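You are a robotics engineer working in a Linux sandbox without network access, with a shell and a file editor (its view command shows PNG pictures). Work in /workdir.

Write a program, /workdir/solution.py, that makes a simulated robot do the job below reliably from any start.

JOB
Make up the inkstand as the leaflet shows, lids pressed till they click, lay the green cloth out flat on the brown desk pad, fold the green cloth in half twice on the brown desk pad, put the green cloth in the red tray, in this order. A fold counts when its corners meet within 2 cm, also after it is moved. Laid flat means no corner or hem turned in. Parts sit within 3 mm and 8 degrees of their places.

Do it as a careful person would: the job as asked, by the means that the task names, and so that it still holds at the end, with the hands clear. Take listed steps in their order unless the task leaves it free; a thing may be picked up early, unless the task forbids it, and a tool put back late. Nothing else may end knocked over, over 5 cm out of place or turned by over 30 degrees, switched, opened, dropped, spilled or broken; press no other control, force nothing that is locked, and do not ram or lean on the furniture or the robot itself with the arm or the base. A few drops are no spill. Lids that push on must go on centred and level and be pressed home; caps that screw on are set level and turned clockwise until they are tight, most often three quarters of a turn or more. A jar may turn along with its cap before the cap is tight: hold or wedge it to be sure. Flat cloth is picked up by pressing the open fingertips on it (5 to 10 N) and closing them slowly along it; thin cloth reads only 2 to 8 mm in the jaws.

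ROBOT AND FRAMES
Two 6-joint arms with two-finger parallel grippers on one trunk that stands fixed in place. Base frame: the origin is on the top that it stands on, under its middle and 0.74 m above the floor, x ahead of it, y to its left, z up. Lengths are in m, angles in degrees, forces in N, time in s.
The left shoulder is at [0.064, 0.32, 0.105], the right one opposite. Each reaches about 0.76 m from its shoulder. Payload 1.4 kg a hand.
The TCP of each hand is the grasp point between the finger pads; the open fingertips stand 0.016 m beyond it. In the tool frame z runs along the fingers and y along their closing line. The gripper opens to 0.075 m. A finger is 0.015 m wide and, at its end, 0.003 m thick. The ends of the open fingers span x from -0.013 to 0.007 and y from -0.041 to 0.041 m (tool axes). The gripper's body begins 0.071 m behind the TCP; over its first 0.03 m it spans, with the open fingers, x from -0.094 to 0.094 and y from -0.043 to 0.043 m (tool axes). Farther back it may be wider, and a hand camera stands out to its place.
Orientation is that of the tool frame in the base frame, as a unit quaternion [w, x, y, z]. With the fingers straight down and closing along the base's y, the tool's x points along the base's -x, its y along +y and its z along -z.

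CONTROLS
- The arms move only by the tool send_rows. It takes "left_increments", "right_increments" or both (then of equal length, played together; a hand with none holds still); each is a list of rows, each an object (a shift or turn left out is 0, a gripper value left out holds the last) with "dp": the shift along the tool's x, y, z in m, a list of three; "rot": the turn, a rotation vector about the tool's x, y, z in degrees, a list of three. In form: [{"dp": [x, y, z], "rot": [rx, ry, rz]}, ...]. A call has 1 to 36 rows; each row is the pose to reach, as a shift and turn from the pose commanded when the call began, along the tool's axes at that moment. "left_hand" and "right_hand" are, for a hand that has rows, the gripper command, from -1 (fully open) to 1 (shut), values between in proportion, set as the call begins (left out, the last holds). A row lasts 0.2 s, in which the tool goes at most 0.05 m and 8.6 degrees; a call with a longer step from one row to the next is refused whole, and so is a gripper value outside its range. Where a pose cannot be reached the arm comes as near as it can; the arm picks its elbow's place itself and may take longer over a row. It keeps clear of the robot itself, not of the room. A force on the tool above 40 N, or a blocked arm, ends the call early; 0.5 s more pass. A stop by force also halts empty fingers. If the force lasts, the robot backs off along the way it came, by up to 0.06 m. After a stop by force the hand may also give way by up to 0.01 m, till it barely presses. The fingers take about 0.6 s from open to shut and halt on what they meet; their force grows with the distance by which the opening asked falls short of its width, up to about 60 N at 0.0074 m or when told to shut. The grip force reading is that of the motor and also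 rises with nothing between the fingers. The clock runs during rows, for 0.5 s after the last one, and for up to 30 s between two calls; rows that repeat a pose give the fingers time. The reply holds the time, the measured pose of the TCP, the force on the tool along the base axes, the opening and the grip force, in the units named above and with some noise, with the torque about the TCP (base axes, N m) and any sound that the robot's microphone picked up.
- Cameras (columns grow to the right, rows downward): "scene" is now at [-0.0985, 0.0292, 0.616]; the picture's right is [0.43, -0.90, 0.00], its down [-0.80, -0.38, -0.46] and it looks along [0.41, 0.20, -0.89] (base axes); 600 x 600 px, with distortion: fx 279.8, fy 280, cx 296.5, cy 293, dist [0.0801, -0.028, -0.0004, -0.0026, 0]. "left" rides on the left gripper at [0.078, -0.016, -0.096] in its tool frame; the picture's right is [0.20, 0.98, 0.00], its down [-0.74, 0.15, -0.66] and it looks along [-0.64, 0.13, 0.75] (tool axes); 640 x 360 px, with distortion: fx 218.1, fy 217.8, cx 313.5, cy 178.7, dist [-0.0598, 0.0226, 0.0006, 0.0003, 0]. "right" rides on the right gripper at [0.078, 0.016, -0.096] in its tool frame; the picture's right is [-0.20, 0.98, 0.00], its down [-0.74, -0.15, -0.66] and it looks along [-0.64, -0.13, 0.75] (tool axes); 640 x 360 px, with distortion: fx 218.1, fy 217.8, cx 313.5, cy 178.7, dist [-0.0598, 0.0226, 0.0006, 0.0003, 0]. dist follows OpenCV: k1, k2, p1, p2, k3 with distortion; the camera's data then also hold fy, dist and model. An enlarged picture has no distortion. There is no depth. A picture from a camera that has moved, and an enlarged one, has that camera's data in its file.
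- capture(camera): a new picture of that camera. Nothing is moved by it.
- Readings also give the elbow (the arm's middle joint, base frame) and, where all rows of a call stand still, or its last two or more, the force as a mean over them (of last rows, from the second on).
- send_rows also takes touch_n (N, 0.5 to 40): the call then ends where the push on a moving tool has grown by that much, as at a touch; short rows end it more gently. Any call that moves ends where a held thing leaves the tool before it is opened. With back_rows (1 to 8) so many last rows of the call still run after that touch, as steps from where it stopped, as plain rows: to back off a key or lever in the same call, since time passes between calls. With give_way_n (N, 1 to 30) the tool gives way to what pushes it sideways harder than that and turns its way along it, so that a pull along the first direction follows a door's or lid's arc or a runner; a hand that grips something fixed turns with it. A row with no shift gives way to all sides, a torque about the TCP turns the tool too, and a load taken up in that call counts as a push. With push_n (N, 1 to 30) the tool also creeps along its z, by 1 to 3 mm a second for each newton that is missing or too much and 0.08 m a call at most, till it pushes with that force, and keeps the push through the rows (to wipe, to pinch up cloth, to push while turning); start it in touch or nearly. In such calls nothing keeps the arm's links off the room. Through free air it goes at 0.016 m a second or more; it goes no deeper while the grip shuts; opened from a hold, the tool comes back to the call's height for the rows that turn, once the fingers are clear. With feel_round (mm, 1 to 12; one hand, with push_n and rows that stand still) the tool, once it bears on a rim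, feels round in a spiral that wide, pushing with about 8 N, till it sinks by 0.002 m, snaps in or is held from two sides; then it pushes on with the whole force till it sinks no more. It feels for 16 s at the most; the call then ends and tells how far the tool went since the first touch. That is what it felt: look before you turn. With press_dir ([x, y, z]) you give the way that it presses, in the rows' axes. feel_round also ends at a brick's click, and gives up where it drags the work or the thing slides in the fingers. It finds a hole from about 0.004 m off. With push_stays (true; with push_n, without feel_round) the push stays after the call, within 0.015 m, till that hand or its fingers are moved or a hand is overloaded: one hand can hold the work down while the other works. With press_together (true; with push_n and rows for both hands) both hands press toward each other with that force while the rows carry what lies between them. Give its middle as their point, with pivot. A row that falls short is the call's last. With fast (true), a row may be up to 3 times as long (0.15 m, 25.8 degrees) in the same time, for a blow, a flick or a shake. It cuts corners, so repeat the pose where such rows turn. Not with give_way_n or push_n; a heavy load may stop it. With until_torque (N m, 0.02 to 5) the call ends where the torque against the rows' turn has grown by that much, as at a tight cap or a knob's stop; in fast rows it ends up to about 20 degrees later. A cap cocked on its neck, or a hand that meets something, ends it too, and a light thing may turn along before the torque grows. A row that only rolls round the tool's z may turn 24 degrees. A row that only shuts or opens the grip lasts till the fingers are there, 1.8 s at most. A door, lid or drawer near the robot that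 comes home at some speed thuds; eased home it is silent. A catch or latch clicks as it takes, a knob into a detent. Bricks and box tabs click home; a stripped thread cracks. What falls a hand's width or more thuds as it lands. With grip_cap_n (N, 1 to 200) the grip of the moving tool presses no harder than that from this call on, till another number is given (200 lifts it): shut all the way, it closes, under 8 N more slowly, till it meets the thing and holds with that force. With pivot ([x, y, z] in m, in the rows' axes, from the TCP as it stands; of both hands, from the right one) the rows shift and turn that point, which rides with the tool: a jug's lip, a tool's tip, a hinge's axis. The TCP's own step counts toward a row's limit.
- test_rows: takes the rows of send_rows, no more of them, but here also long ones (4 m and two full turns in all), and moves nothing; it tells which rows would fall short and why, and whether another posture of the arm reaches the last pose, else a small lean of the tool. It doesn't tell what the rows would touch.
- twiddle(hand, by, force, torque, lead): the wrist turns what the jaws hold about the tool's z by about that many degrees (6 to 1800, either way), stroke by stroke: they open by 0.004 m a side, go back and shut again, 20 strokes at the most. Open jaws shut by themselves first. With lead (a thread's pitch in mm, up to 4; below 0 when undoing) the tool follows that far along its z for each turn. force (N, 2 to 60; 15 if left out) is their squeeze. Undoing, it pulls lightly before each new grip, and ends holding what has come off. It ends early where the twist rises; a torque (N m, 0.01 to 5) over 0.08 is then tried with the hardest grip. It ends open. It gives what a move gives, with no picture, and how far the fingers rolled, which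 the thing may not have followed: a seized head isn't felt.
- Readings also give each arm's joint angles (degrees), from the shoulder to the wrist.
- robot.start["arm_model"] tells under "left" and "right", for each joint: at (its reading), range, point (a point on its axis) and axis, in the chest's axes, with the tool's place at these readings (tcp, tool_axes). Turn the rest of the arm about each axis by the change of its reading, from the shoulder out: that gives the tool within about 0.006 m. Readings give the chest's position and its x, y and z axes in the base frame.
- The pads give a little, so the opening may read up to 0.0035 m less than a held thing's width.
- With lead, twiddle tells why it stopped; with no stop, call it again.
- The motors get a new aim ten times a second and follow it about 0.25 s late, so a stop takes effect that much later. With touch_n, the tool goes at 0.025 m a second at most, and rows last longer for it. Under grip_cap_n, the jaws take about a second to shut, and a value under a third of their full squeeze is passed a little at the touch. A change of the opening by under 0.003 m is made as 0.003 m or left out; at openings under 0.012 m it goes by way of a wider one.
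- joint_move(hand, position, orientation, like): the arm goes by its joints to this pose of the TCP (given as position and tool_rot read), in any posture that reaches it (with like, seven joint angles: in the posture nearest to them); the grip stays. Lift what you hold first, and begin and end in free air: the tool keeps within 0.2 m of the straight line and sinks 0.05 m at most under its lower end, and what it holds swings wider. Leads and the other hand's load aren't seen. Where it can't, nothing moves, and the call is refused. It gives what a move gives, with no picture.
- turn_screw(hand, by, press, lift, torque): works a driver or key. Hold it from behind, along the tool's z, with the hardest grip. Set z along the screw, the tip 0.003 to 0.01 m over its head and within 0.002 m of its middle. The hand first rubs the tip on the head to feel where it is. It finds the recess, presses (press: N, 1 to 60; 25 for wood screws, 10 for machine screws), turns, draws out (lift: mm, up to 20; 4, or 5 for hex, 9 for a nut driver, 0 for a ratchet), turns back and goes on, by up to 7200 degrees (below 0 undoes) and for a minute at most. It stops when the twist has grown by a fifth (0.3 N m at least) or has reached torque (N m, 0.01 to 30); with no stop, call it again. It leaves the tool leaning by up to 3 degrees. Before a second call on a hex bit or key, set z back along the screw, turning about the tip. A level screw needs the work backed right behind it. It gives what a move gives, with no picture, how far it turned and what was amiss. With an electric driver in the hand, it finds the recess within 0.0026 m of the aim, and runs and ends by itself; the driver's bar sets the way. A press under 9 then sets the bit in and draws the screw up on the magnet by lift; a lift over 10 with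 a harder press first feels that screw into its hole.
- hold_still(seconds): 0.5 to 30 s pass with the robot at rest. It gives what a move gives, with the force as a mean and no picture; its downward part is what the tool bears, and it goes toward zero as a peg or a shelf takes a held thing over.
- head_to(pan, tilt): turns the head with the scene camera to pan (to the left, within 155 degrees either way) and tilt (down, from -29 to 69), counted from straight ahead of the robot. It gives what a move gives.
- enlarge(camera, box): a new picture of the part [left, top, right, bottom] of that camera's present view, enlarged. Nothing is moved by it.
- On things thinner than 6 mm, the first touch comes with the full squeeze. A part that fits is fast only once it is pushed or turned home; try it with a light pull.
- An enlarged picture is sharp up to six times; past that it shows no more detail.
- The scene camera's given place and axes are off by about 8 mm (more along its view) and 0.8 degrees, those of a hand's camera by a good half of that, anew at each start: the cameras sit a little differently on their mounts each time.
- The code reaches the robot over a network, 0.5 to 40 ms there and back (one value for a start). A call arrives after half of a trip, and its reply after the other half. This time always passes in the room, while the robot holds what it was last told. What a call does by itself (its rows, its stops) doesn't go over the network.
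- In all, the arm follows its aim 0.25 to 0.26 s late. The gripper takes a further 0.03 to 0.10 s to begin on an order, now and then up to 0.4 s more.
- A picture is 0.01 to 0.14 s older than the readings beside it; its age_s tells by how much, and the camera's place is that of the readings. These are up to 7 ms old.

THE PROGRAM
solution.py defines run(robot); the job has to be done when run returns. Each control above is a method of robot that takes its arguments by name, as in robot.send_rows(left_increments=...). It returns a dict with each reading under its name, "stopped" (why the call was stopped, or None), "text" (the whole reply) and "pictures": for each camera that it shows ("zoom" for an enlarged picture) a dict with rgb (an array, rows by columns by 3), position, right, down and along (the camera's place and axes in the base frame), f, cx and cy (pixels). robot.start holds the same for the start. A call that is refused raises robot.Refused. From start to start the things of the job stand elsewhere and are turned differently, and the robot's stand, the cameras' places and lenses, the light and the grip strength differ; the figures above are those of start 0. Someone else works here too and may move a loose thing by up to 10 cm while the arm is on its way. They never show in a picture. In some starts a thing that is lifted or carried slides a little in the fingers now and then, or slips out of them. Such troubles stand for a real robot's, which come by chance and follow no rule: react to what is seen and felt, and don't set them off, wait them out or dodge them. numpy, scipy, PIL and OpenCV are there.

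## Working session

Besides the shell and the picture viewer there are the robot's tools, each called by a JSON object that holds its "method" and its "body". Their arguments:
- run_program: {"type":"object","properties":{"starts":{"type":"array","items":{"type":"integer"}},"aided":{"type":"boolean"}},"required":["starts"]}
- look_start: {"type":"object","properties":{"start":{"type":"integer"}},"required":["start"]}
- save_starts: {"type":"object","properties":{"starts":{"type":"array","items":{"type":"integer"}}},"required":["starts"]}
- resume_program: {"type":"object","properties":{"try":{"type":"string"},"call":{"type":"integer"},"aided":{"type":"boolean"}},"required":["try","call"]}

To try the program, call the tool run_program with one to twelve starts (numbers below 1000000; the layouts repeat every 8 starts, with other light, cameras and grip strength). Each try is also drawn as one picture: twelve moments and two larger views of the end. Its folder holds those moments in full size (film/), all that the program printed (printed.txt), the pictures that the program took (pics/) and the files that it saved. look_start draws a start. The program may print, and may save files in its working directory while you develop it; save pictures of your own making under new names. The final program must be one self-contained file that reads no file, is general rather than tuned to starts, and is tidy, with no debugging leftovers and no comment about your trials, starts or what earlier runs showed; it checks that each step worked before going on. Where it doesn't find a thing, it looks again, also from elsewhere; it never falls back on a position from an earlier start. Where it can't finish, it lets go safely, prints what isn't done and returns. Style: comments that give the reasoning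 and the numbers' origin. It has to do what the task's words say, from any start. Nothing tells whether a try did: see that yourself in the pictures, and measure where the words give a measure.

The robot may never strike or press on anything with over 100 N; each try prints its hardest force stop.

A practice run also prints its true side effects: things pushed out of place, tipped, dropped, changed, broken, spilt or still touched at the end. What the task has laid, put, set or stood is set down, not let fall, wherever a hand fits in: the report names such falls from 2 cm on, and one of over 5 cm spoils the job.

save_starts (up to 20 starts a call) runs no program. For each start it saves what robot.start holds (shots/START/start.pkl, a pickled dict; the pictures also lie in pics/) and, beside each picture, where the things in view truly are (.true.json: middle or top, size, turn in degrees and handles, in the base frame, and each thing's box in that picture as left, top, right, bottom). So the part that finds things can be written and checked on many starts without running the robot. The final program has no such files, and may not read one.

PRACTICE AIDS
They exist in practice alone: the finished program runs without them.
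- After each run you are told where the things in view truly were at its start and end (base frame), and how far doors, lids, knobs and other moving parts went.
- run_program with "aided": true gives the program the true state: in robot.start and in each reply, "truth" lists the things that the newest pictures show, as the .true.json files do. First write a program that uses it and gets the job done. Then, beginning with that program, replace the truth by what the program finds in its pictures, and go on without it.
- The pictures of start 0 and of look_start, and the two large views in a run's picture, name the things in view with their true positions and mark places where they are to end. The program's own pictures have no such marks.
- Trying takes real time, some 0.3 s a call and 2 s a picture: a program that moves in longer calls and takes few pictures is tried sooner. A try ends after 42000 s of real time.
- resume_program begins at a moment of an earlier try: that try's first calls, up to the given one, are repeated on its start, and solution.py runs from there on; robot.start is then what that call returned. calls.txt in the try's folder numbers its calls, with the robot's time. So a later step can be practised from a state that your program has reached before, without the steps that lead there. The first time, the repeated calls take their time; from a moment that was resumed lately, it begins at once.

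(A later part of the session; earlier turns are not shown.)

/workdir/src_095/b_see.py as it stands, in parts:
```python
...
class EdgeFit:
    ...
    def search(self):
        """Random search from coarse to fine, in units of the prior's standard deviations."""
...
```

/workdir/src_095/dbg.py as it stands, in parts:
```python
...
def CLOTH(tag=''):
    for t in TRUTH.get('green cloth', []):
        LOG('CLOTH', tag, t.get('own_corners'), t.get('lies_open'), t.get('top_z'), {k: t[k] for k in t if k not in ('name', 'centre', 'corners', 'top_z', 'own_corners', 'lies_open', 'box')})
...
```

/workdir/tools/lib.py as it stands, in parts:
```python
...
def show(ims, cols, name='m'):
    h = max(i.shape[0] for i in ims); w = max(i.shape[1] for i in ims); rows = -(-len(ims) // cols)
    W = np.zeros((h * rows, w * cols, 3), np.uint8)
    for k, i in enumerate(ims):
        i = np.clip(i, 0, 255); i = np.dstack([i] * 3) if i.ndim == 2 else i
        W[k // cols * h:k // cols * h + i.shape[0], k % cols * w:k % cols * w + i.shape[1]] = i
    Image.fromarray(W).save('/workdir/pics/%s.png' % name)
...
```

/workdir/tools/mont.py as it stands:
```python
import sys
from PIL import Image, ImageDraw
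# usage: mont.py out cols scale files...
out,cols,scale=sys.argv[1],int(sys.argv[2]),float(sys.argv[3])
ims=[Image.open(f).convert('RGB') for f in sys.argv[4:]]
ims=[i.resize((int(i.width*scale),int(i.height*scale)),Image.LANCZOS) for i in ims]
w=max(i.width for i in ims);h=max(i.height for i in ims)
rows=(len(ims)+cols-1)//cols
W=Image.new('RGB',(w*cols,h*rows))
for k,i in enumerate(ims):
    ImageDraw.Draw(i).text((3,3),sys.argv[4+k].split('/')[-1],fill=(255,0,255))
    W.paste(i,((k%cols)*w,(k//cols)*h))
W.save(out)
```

View /workdir/pics/m.png

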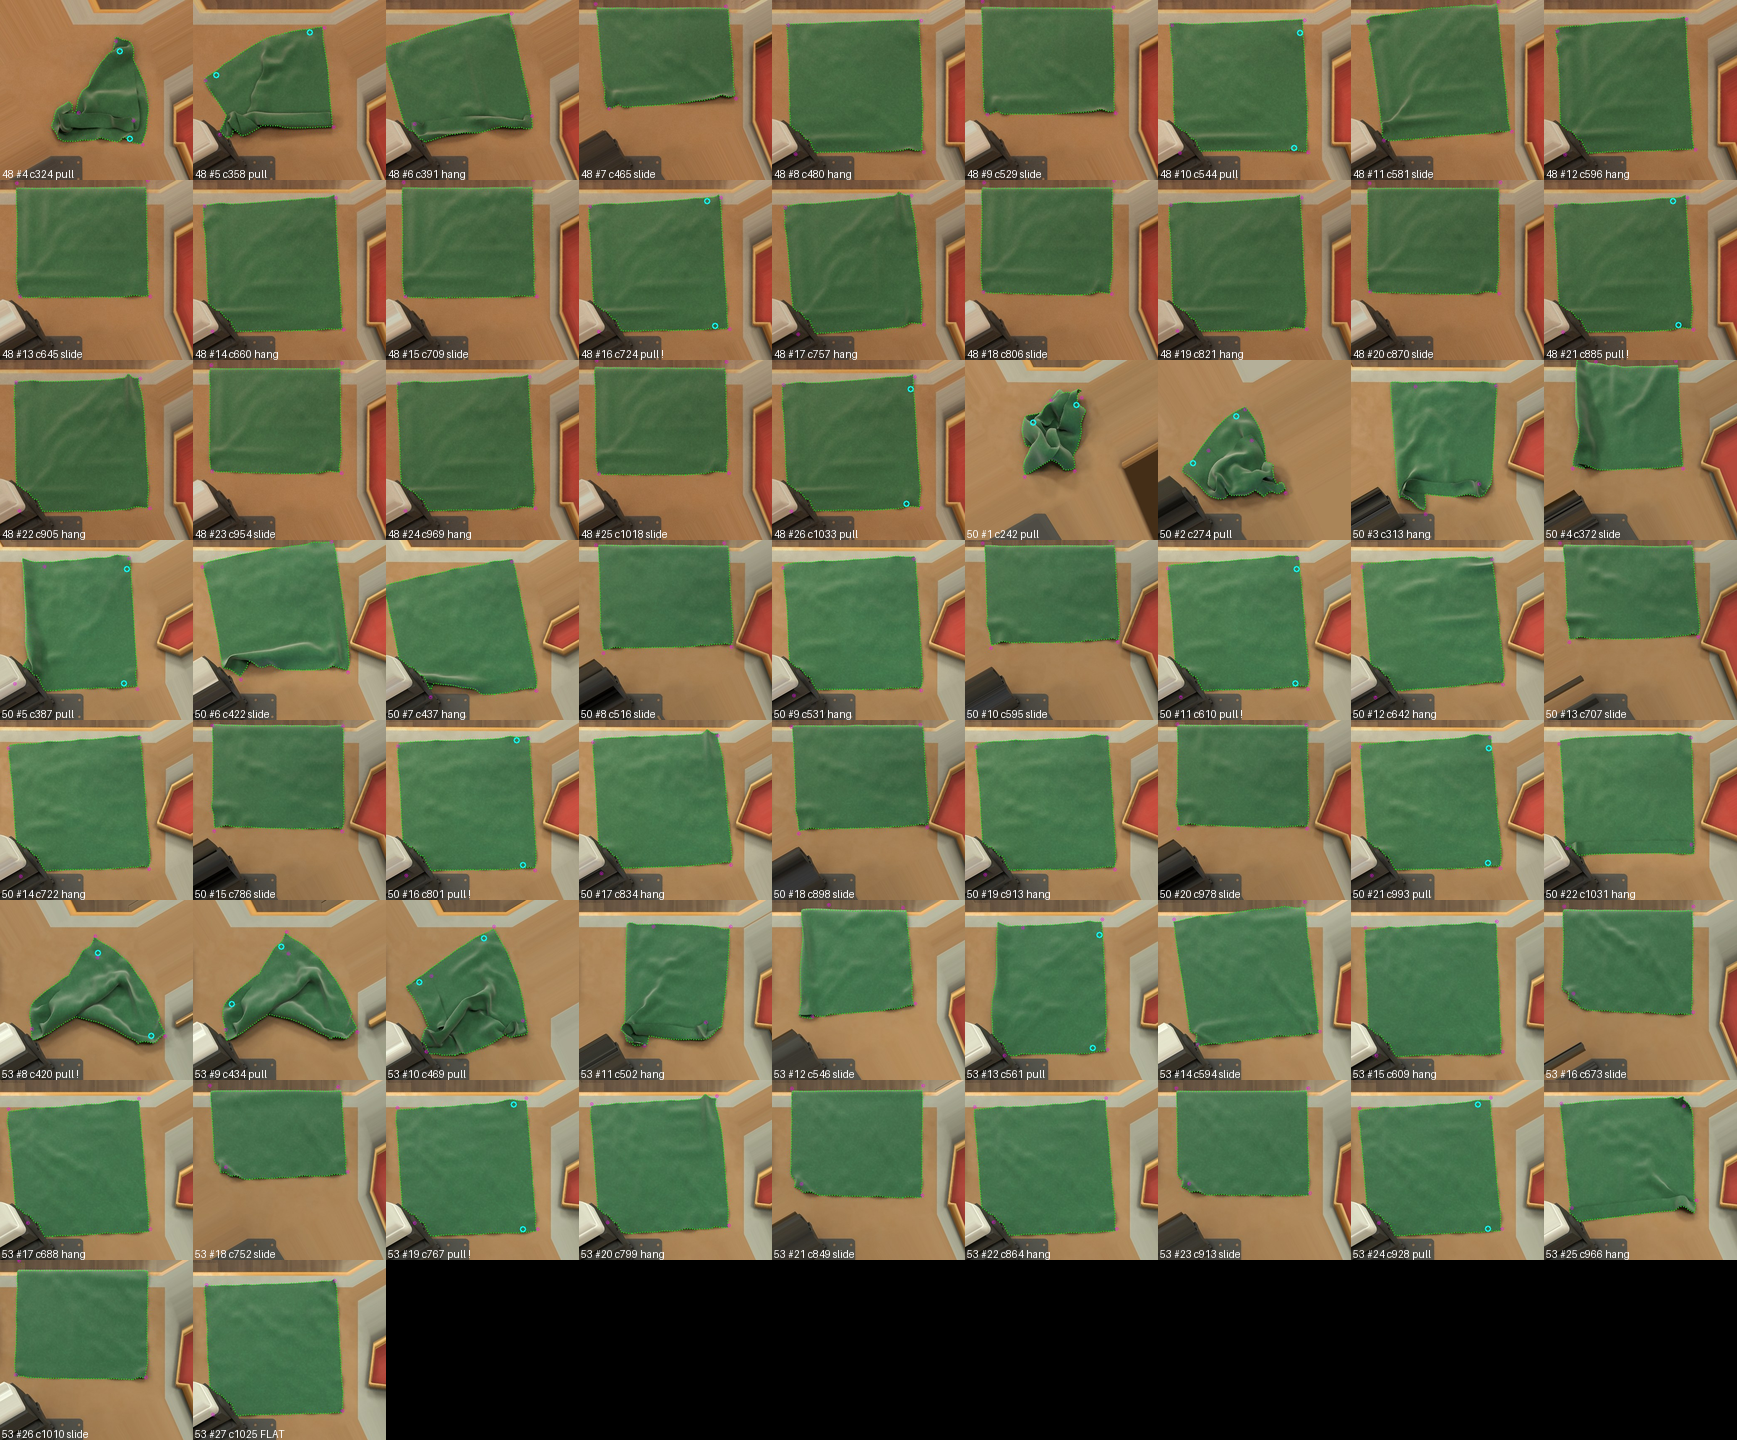

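```bash
cd /workdir && for s in 48 50 36 49; do echo == $s; grep -E "flat area|oblong" runs/095_start$s/log.txt | cut -c1-170 | sed 's/ {}//; s/skew.*//' | paste - - | sed 's/\[[0-9]* [0-9]*s\] oblong//' | head -8; done; python3 tools/rounds.py 9 0.42 095_start36:9:29 095_start49:9:24 095_start42:9:22;  python3 tools/mont.py pics/a.png 4 0.6 runs/095_start48/d*second* runs/095_start50/d*second* runs/095_start53/d*second*
```

```text
== 48
[485 885s] CLOTH 42 flat area 1.03 [[0.41, 0.361, 0.003], [0.42, 0.045, 0.002], [0.106, 0.038, 0.011], [0.101, 0.343, 0.003]] 1.0 0.013	 off [18.  2. -0. -2.] blunt [4. 4. 3. 1.] ragged 7 
[549 1002s] CLOTH 50 flat area 1.03 [[0.409, 0.366, 0.005], [0.421, 0.051, 0.002], [0.105, 0.042, 0.005], [0.104, 0.347, 0.002]] 0.97 0.012	 off [16.  2.  1. -9.] blunt [3. 4. 1. 4.] ragged 9 
[601 1115s] CLOTH 55 flat area 1.01 [[0.424, 0.06, 0.005], [0.112, 0.039, 0.002], [0.1, 0.349, 0.001], [0.395, 0.368, 0.002]] 0.96 0.012	 off [13.  4. -7. -6.] blunt [12.  1.  1.  2.] ragged 10 
[665 1233s] CLOTH 63 flat area 1.03 [[0.427, 0.059, 0.008], [0.112, 0.041, 0.002], [0.108, 0.353, 0.001], [0.407, 0.372, 0.001]] 0.99 0.012	 off [14.  7.  1. -9.] blunt [12.  3.  1.  0.] ragged 9 
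[729 1352s] CLOTH 71 flat area 1.03 [[0.427, 0.061, 0.009], [0.113, 0.041, 0.002], [0.107, 0.352, 0.001], [0.406, 0.373, 0.001]] 0.99 0.012	 off [ 16.   6.   1. -10.] blunt [13.  3.  2.  1.] ragged 10 
[762 1412s] CLOTH 75 flat area 1.01 [[0.432, 0.067, 0.001], [0.124, 0.038, 0.001], [0.101, 0.337, 0.001], [0.404, 0.368, 0.001]] 0.96 0.013	 off [ 6.  3. -5.  0.] blunt [12.  8.  6.  2.] ragged 8 
[826 1532s] CLOTH 83 flat area 1.03 [[0.427, 0.057, 0.007], [0.113, 0.046, 0.001], [0.109, 0.353, 0.001], [0.41, 0.369, 0.001]] 0.98 0.011	 off [18.  7. -0. -7.] blunt [15.  7.  1.  1.] ragged 12 
[890 1650s] CLOTH 91 flat area 1.03 [[0.427, 0.058, 0.007], [0.112, 0.044, 0.001], [0.106, 0.354, 0.001], [0.408, 0.371, 0.001]] 1.0 0.011	 off [17.  7.  1. -6.] blunt [14.  6.  1.  1.] ragged 11 
== 50
[442 781s] CLOTH 39 flat area 0.97 [[0.109, 0.042, 0.001], [0.418, 0.1, 0.001], [0.351, 0.406, 0.001], [0.095, 0.293, 0.001]] 0.92 0.029	 off [ 12.  14.   2. -47.] blunt [ 3. 10.  5.  4.] ragged 8 
[536 948s] CLOTH 49 flat area 1.02 [[0.11, 0.045, 0.001], [0.424, 0.061, 0.001], [0.403, 0.373, 0.001], [0.098, 0.347, 0.001]] 0.99 0.009	 off [ 5.  4.  5. -6.] blunt [4. 6. 4. 4.] ragged 13 
[615 1090s] CLOTH 58 flat area 1.02 [[0.113, 0.043, 0.001], [0.426, 0.067, 0.001], [0.401, 0.376, 0.001], [0.095, 0.345, 0.001]] 0.98 0.01	 off [ 6.  4.  4. -7.] blunt [7. 5. 3. 3.] ragged 14 
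[647 1149s] CLOTH 62 flat area 1.01 [[0.124, 0.038, 0.001], [0.423, 0.063, 0.001], [0.405, 0.372, 0.001], [0.094, 0.341, 0.001]] 0.97 0.013	 off [ 6. -8.  1.  1.] blunt [6. 4. 5. 4.] ragged 14 
[727 1294s] CLOTH 71 flat area 1.02 [[0.113, 0.045, 0.001], [0.427, 0.067, 0.002], [0.402, 0.379, 0.001], [0.096, 0.35, 0.001]] 0.98 0.01	 off [ 5.  4.  5. -7.] blunt [4. 5. 2. 2.] ragged 16 
[806 1435s] CLOTH 80 flat area 1.03 [[0.11, 0.045, 0.001], [0.425, 0.06, 0.001], [0.407, 0.371, 0.001], [0.098, 0.351, 0.001]] 0.99 0.009	 off [ 6.  5.  5. -2.] blunt [3. 5. 1. 4.] ragged 15 
[839 1499s] CLOTH 84 flat area 1.02 [[0.123, 0.038, 0.001], [0.432, 0.069, 0.001], [0.416, 0.366, 0.001], [0.103, 0.346, 0.001]] 0.98 0.013	 off [ 7.  2. -6.  4.] blunt [4. 6. 6. 4.] ragged 12 
[918 1642s] CLOTH 93 flat area 1.03 [[0.112, 0.043, 0.001], [0.427, 0.06, 0.001], [0.405, 0.373, 0.001], [0.1, 0.351, 0.001]] 1.0 0.01	 off [ 7.  5.  5. -3.] blunt [4. 6. 2. 4.] ragged 16 
== 36
[1065 1996s] CLOTH 88 flat area 0.99 [[0.108, 0.044, 0.001], [0.409, 0.08, 0.008], [0.395, 0.372, 0.014], [0.108, 0.361, 0.001]] 0.95 0.017	 off [  5.   9. -10. -11.] blunt [11.  4. 13.  1.] ragged 14 
== 49
[765 1453s] CLOTH 60 flat area 0.98 [[0.122, 0.029, 0.001], [0.424, 0.103, 0.005], [0.352, 0.407, 0.004], [0.127, 0.301, 0.001]] 0.92 0.023	 off [  1.  12.   2. -33.] blunt [8. 8. 1. 3.] ragged 18 
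[844 1598s] CLOTH 69 flat area 1.03 [[0.107, 0.038, 0.001], [0.419, 0.052, 0.008], [0.407, 0.364, 0.001], [0.111, 0.34, 0.012]] 0.99 0.012	 off [ 6.  7.  5. -4.] blunt [7. 2. 1. 7.] ragged 8 
[973 1818s] CLOTH 84 flat area 1.03 [[0.419, 0.046, 0.006], [0.104, 0.041, 0.001], [0.103, 0.353, 0.001], [0.409, 0.358, 0.004]] 0.99 0.008	 off [ 9.  6.  5. -5.] blunt [11.  2.  1.  2.] ragged 8 
 off [12.  3.  3. -3.] blunt [3. 2. 1. 4.] ragged 4 	
(1737, 1080)
```

View /workdir/pics/m.png

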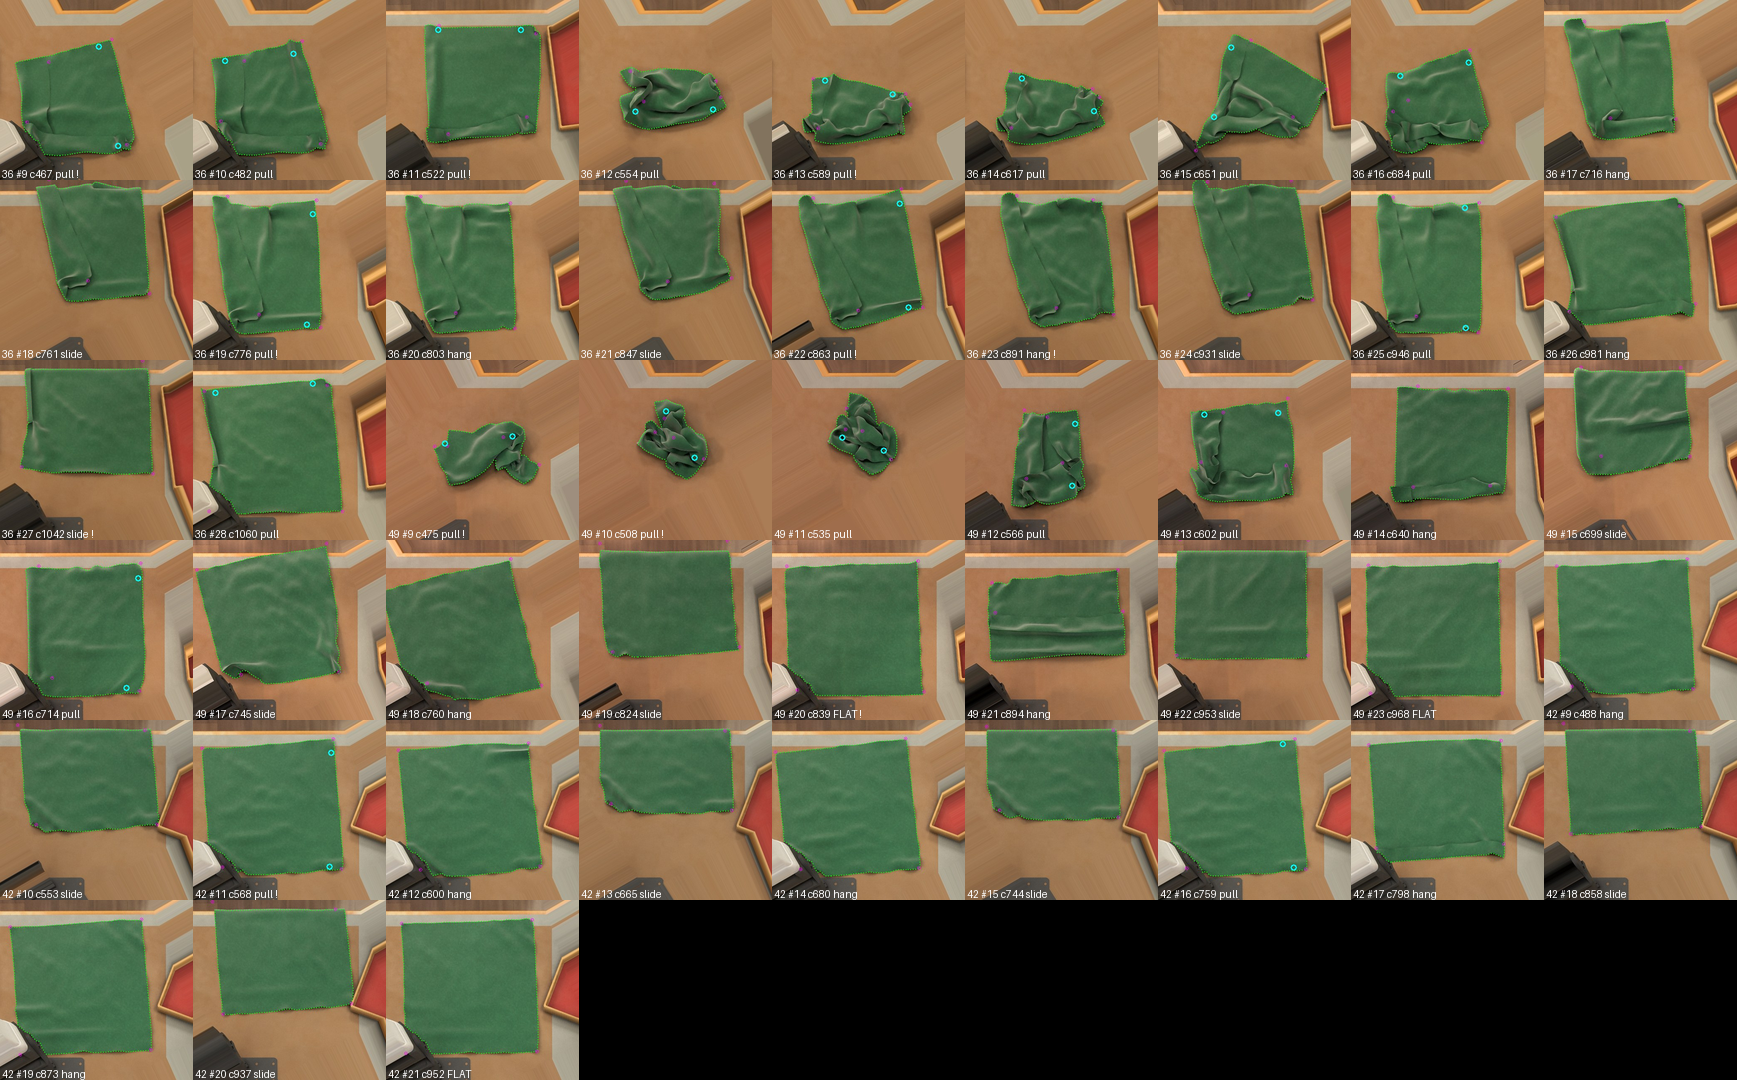

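View /workdir/pics/a.png

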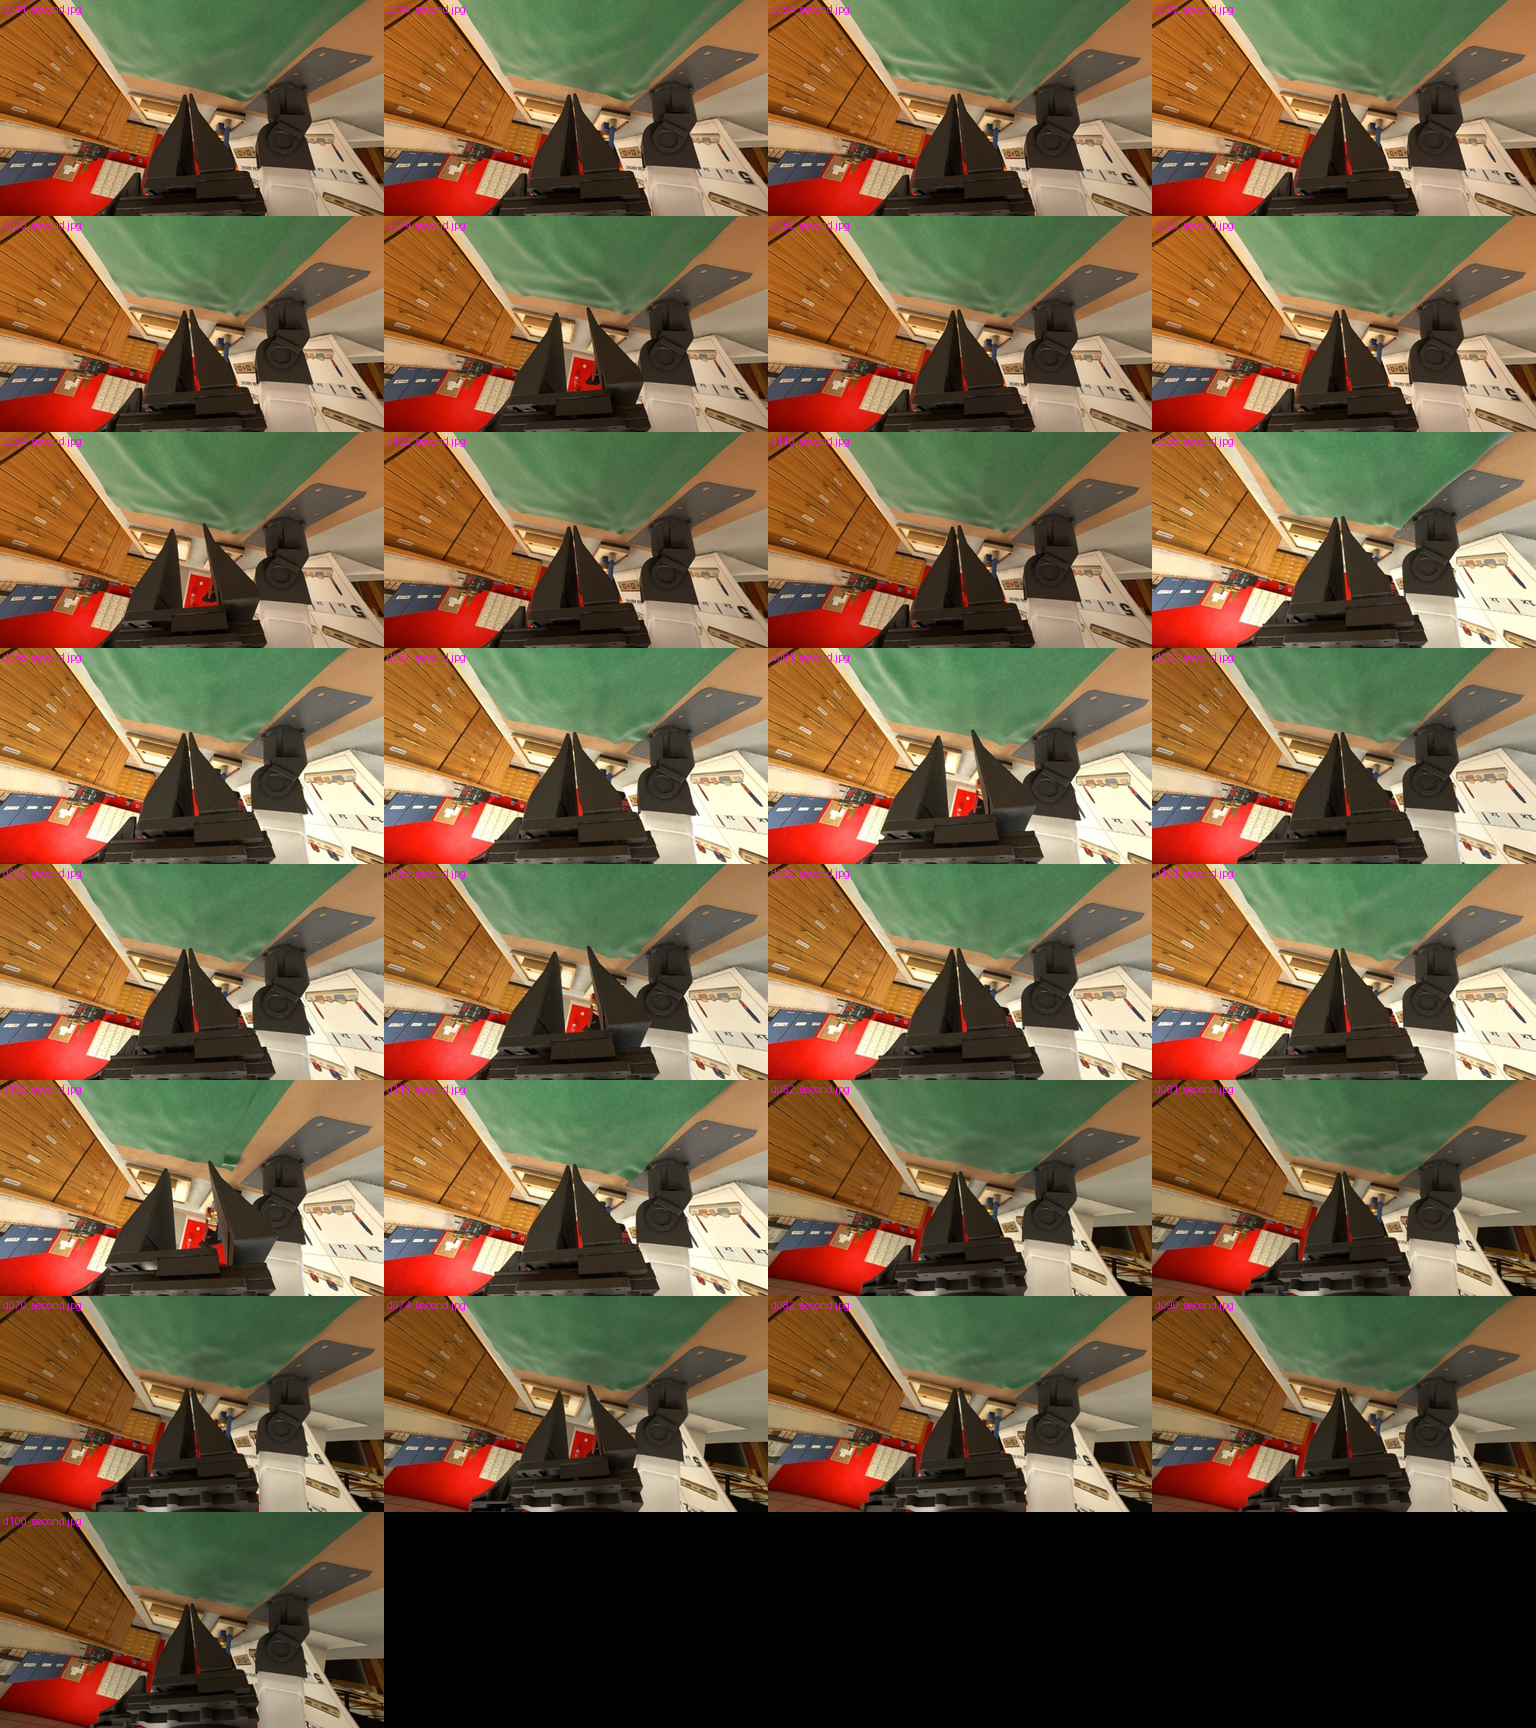

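```bash
cd /workdir && cat > tools/pinches.py <<'E'
import sys, re, glob, collections
for run in sys.argv[1:]:
    C = collections.Counter()
    for d in sorted(glob.glob('/workdir/runs/%s_*' % run)):
        L = open(d + '/log.txt').read().split('\n'); area = 0
        for i, l in enumerate(L):
            m = re.search(r' q area (\S+)', l)
            if m: area = float(m[1])
            m = re.search(r'stance (\w+) \[(.*)\] cost (\S+) yaw (\S+) pitch (\S+)', l)
            if m:
                j = next(k for k in range(i + 1, len(L)) if k == len(L) - 1 or re.search('stance|CLOTH', L[k])); t = ' '.join(L[i + 1:j])
                p = re.search(r'pinched (\S+)( [\d.]+)?', t); tr = re.search(r'TROUBLE .*?\[(.*?)\]', t)
                res = 'ok' if not tr else 'pinch' if 'pinch' in tr[1] else 'later'
                C[('heap' if area < 0.24 else 'mid' if area < 0.6 else 'spread', res)] += 1
                if area > 0.6 and (res != 'ok' or area > 0.9 and m[1] == 'left'): print(d[-2:], area, m[1], m[2], m[3], 'yaw', m[4], 'pitch', m[5], p and p[0], res)
    print(run, sorted(C.items()))
E
python3 tools/pinches.py 078 088 095
```

```text
25 0.91 left 0.1345 0.072  0.22 yaw -88 pitch 0 pinched 0.0018 ok
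28 0.86 left 0.4116 0.129  0.36 yaw -72 pitch 0 pinched 0.0 pinch
078 [(('heap', 'later'), 2), (('heap', 'ok'), 40), (('heap', 'pinch'), 15), (('mid', 'later'), 2), (('mid', 'ok'), 51), (('mid', 'pinch'), 10), (('spread', 'ok'), 9), (('spread', 'pinch'), 1)]
37 1.01 left 0.1185 0.0634 0.74 yaw 4 pitch -8 pinched 0.0 pinch
38 1.01 left 0.1455 0.0425 0.18 yaw -89 pitch 0 pinched 0.0023 ok
38 1.0 left 0.1191 0.0735 0.73 yaw 2 pitch -8 None pinch
38 1.01 left 0.413  0.0835 0.79 yaw 3 pitch 0 pinched 0.0023 ok
40 0.94 left 0.1295 0.0804 0.85 yaw 4 pitch 0 pinched 0.0 pinch
40 0.94 left 0.4128 0.0945 1.01 yaw 3 pitch 0 pinched 0.0018 ok
40 0.94 right 0.1504 0.0562 0.61 yaw 85 pitch 0 pinched 0.0009 later
42 1.0 left 0.1384 0.0504 0.28 yaw -94 pitch 0 pinched 0.0019 ok
45 0.98 left 0.3836 0.0685 0.19 yaw -84 pitch 0 pinched 0.0 pinch
45 0.98 left 0.3904 0.088  1.00 yaw 52 pitch 0 pinched 0.002 ok
47 0.98 left 0.1465 0.0713 1.00 yaw -31 pitch 0 None pinch
47 0.98 left 0.4145 0.0845 0.68 yaw 4 pitch 0 pinched 0.0022 ok
088 [(('heap', 'later'), 2), (('heap', 'ok'), 22), (('heap', 'pinch'), 2), (('mid', 'ok'), 51), (('mid', 'pinch'), 4), (('spread', 'later'), 1), (('spread', 'ok'), 35), (('spread', 'pinch'), 5)]
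36 0.62 left 0.3585 0.1641 0.72 yaw 11 pitch 0 None pinch
36 0.74 left 0.398  0.2757 0.69 yaw -8 pitch 0 pinched 0.0022 3.1 later
36 0.74 left 0.1242 0.1285 0.85 yaw -0 pitch 0 pinched 0.002 0.1 pinch
36 0.73 right 0.1659 0.0741 1.17 yaw 10 pitch 0 None pinch
42 0.99 left 0.1191 0.0745 0.79 yaw 2 pitch -8 pinched 0.001 0.1 pinch
42 0.98 left 0.412  0.1025 0.69 yaw 2 pitch 0 pinched 0.0024 3.1 ok
48 0.99 left 0.117  0.0755 1.01 yaw -2 pitch 0 pinched 0.0024 3.7 ok
48 0.99 left 0.122  0.0755 0.81 yaw 3 pitch 0 pinched 0.002 0.1 pinch
48 0.99 left 0.4196 0.0925 0.81 yaw 4 pitch 0 None pinch
48 0.99 left 0.4005 0.0696 0.24 yaw -86 pitch 0 pinched 0.0024 6.5 ok
50 0.99 left 0.1275 0.0725 0.74 yaw 4 pitch -8 pinched 0.0021 0.0 pinch
50 1.0 left 0.1236 0.0735 0.71 yaw 4 pitch -8 pinched 0.0029 0.1 pinch
50 0.99 left 0.4026 0.0716 0.34 yaw -84 pitch 0 pinched 0.0023 5.0 ok
51 1.0 left 0.125  0.0794 0.80 yaw 5 pitch 0 pinched 0.0021 3.4 later
53 0.99 left 0.114  0.0734 0.76 yaw 5 pitch -8 pinched 0.0007 0.1 pinch
53 0.99 left 0.4111 0.0974 0.86 yaw 5 pitch 0 pinched 0.0024 3.9 ok
095 [(('heap', 'later'), 6), (('heap', 'ok'), 34), (('heap', 'pinch'), 13), (('mid', 'later'), 9), (('mid', 'ok'), 108), (('mid', 'pinch'), 36), (('spread', 'later'), 2), (('spread', 'ok'), 38), (('spread', 'pinch'), 9)]
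```

```bash
cd /workdir && python3 tools/fold1.py 095 >/dev/null; cat > /tmp/t32.py <<'E'
exec(open('/workdir/tools/lib.py').read())
ims=[]
for d in sorted(glob.glob('/workdir/runs/095*')):
    for seg in open(d + '/log.txt').read().split('MARK flat')[1:]:
        seg = seg.split('MARK')[0]
        if 'oblong' not in seg: continue
        C = re.findall(r'CLOTH (.*?) (\[\[.*\]\])', seg); k=[i for i,(n,c) in enumerate(C) if 'held' in n][0]
        out=[]
        for n,c in C[:k+1]:
            c=np.array(eval(c))*1000; far=sorted(np.argsort(-c[:,0])[:2],key=lambda i:c[i,1]); out.append('%3d/%3d %3d/%3d'%tuple((c[far][:,[0,2]]-[445,0]).ravel()))
        print(d[-2:], ' | '.join(out), [ (np.array(e.split(),float)[[0,2]]*1000-445).round().tolist() for e in re.findall(r'ends \[(.*)\]',seg)][1:], re.findall(r'pad \[.*\] (\S+)',open(d+'/log.txt').read())[0][:5])
        if d[-2:] in ('38','42','51','52'):
            n=int(C[k][0].split()[0])
            ims.append(np.hstack([np.array(Image.open(glob.glob(d+'/d%03d_*'%(n-1))[0]))[:,600:][::2,::2][:300]]+[np.array(Image.open(glob.glob(d+'/d%03d_*'%(n+j))[0]))[:300,40:460] for j in range(4)]))
show(ims,1)
E
python3 /tmp/t32.py
```

```text
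38 -25/  7 -35/  1 |  12/  5  17/ -4 |   0/ 23  10/ 27 [[10.0, 3.0]] 0.440
40 -18/  1 -36/  1 |  16/ -9  15/ -4 |  19/-14  15/ -4 |  17/ 23   6/ 27 [[2.0, 8.0], [4.0, 8.0]] 0.445
42 -23/  1 -32/  6 |  11/ -7  15/  1 |   7/-15  16/  0 |   1/ 15   4/ 31 [[2.0, 11.0], [0.0, 10.0]] 0.445
45 -26/  1 -28/  5 |  15/ -5  16/ -1 |   9/ 24  -5/ 33 [[2.0, 6.0]] 0.440
47 -23/  9 -39/  5 |  11/  5  12/ -4 |  -3/ 23   5/ 29 [[8.0, 1.0]] 0.443
49 -26/  6 -36/  4 |  12/  3  11/  3 |  -2/ 25  -7/ 30 [[5.0, 4.0]] 0.439
51 -20/  8 -33/  1 |  14/  4  17/ -6 |  -2/ 26   5/ 29 [[20.0, 12.0]] 0.451
52 -28/  7 -33/  1 |  13/  3  18/ -5 |   5/ 21  -6/ 34 [[12.0, 7.0]] 0.445
53 -25/ 13 -35/  6 |  10/  8  14/  1 |  -6/ 20   4/ 29 [[9.0, 7.0]] 0.442
```

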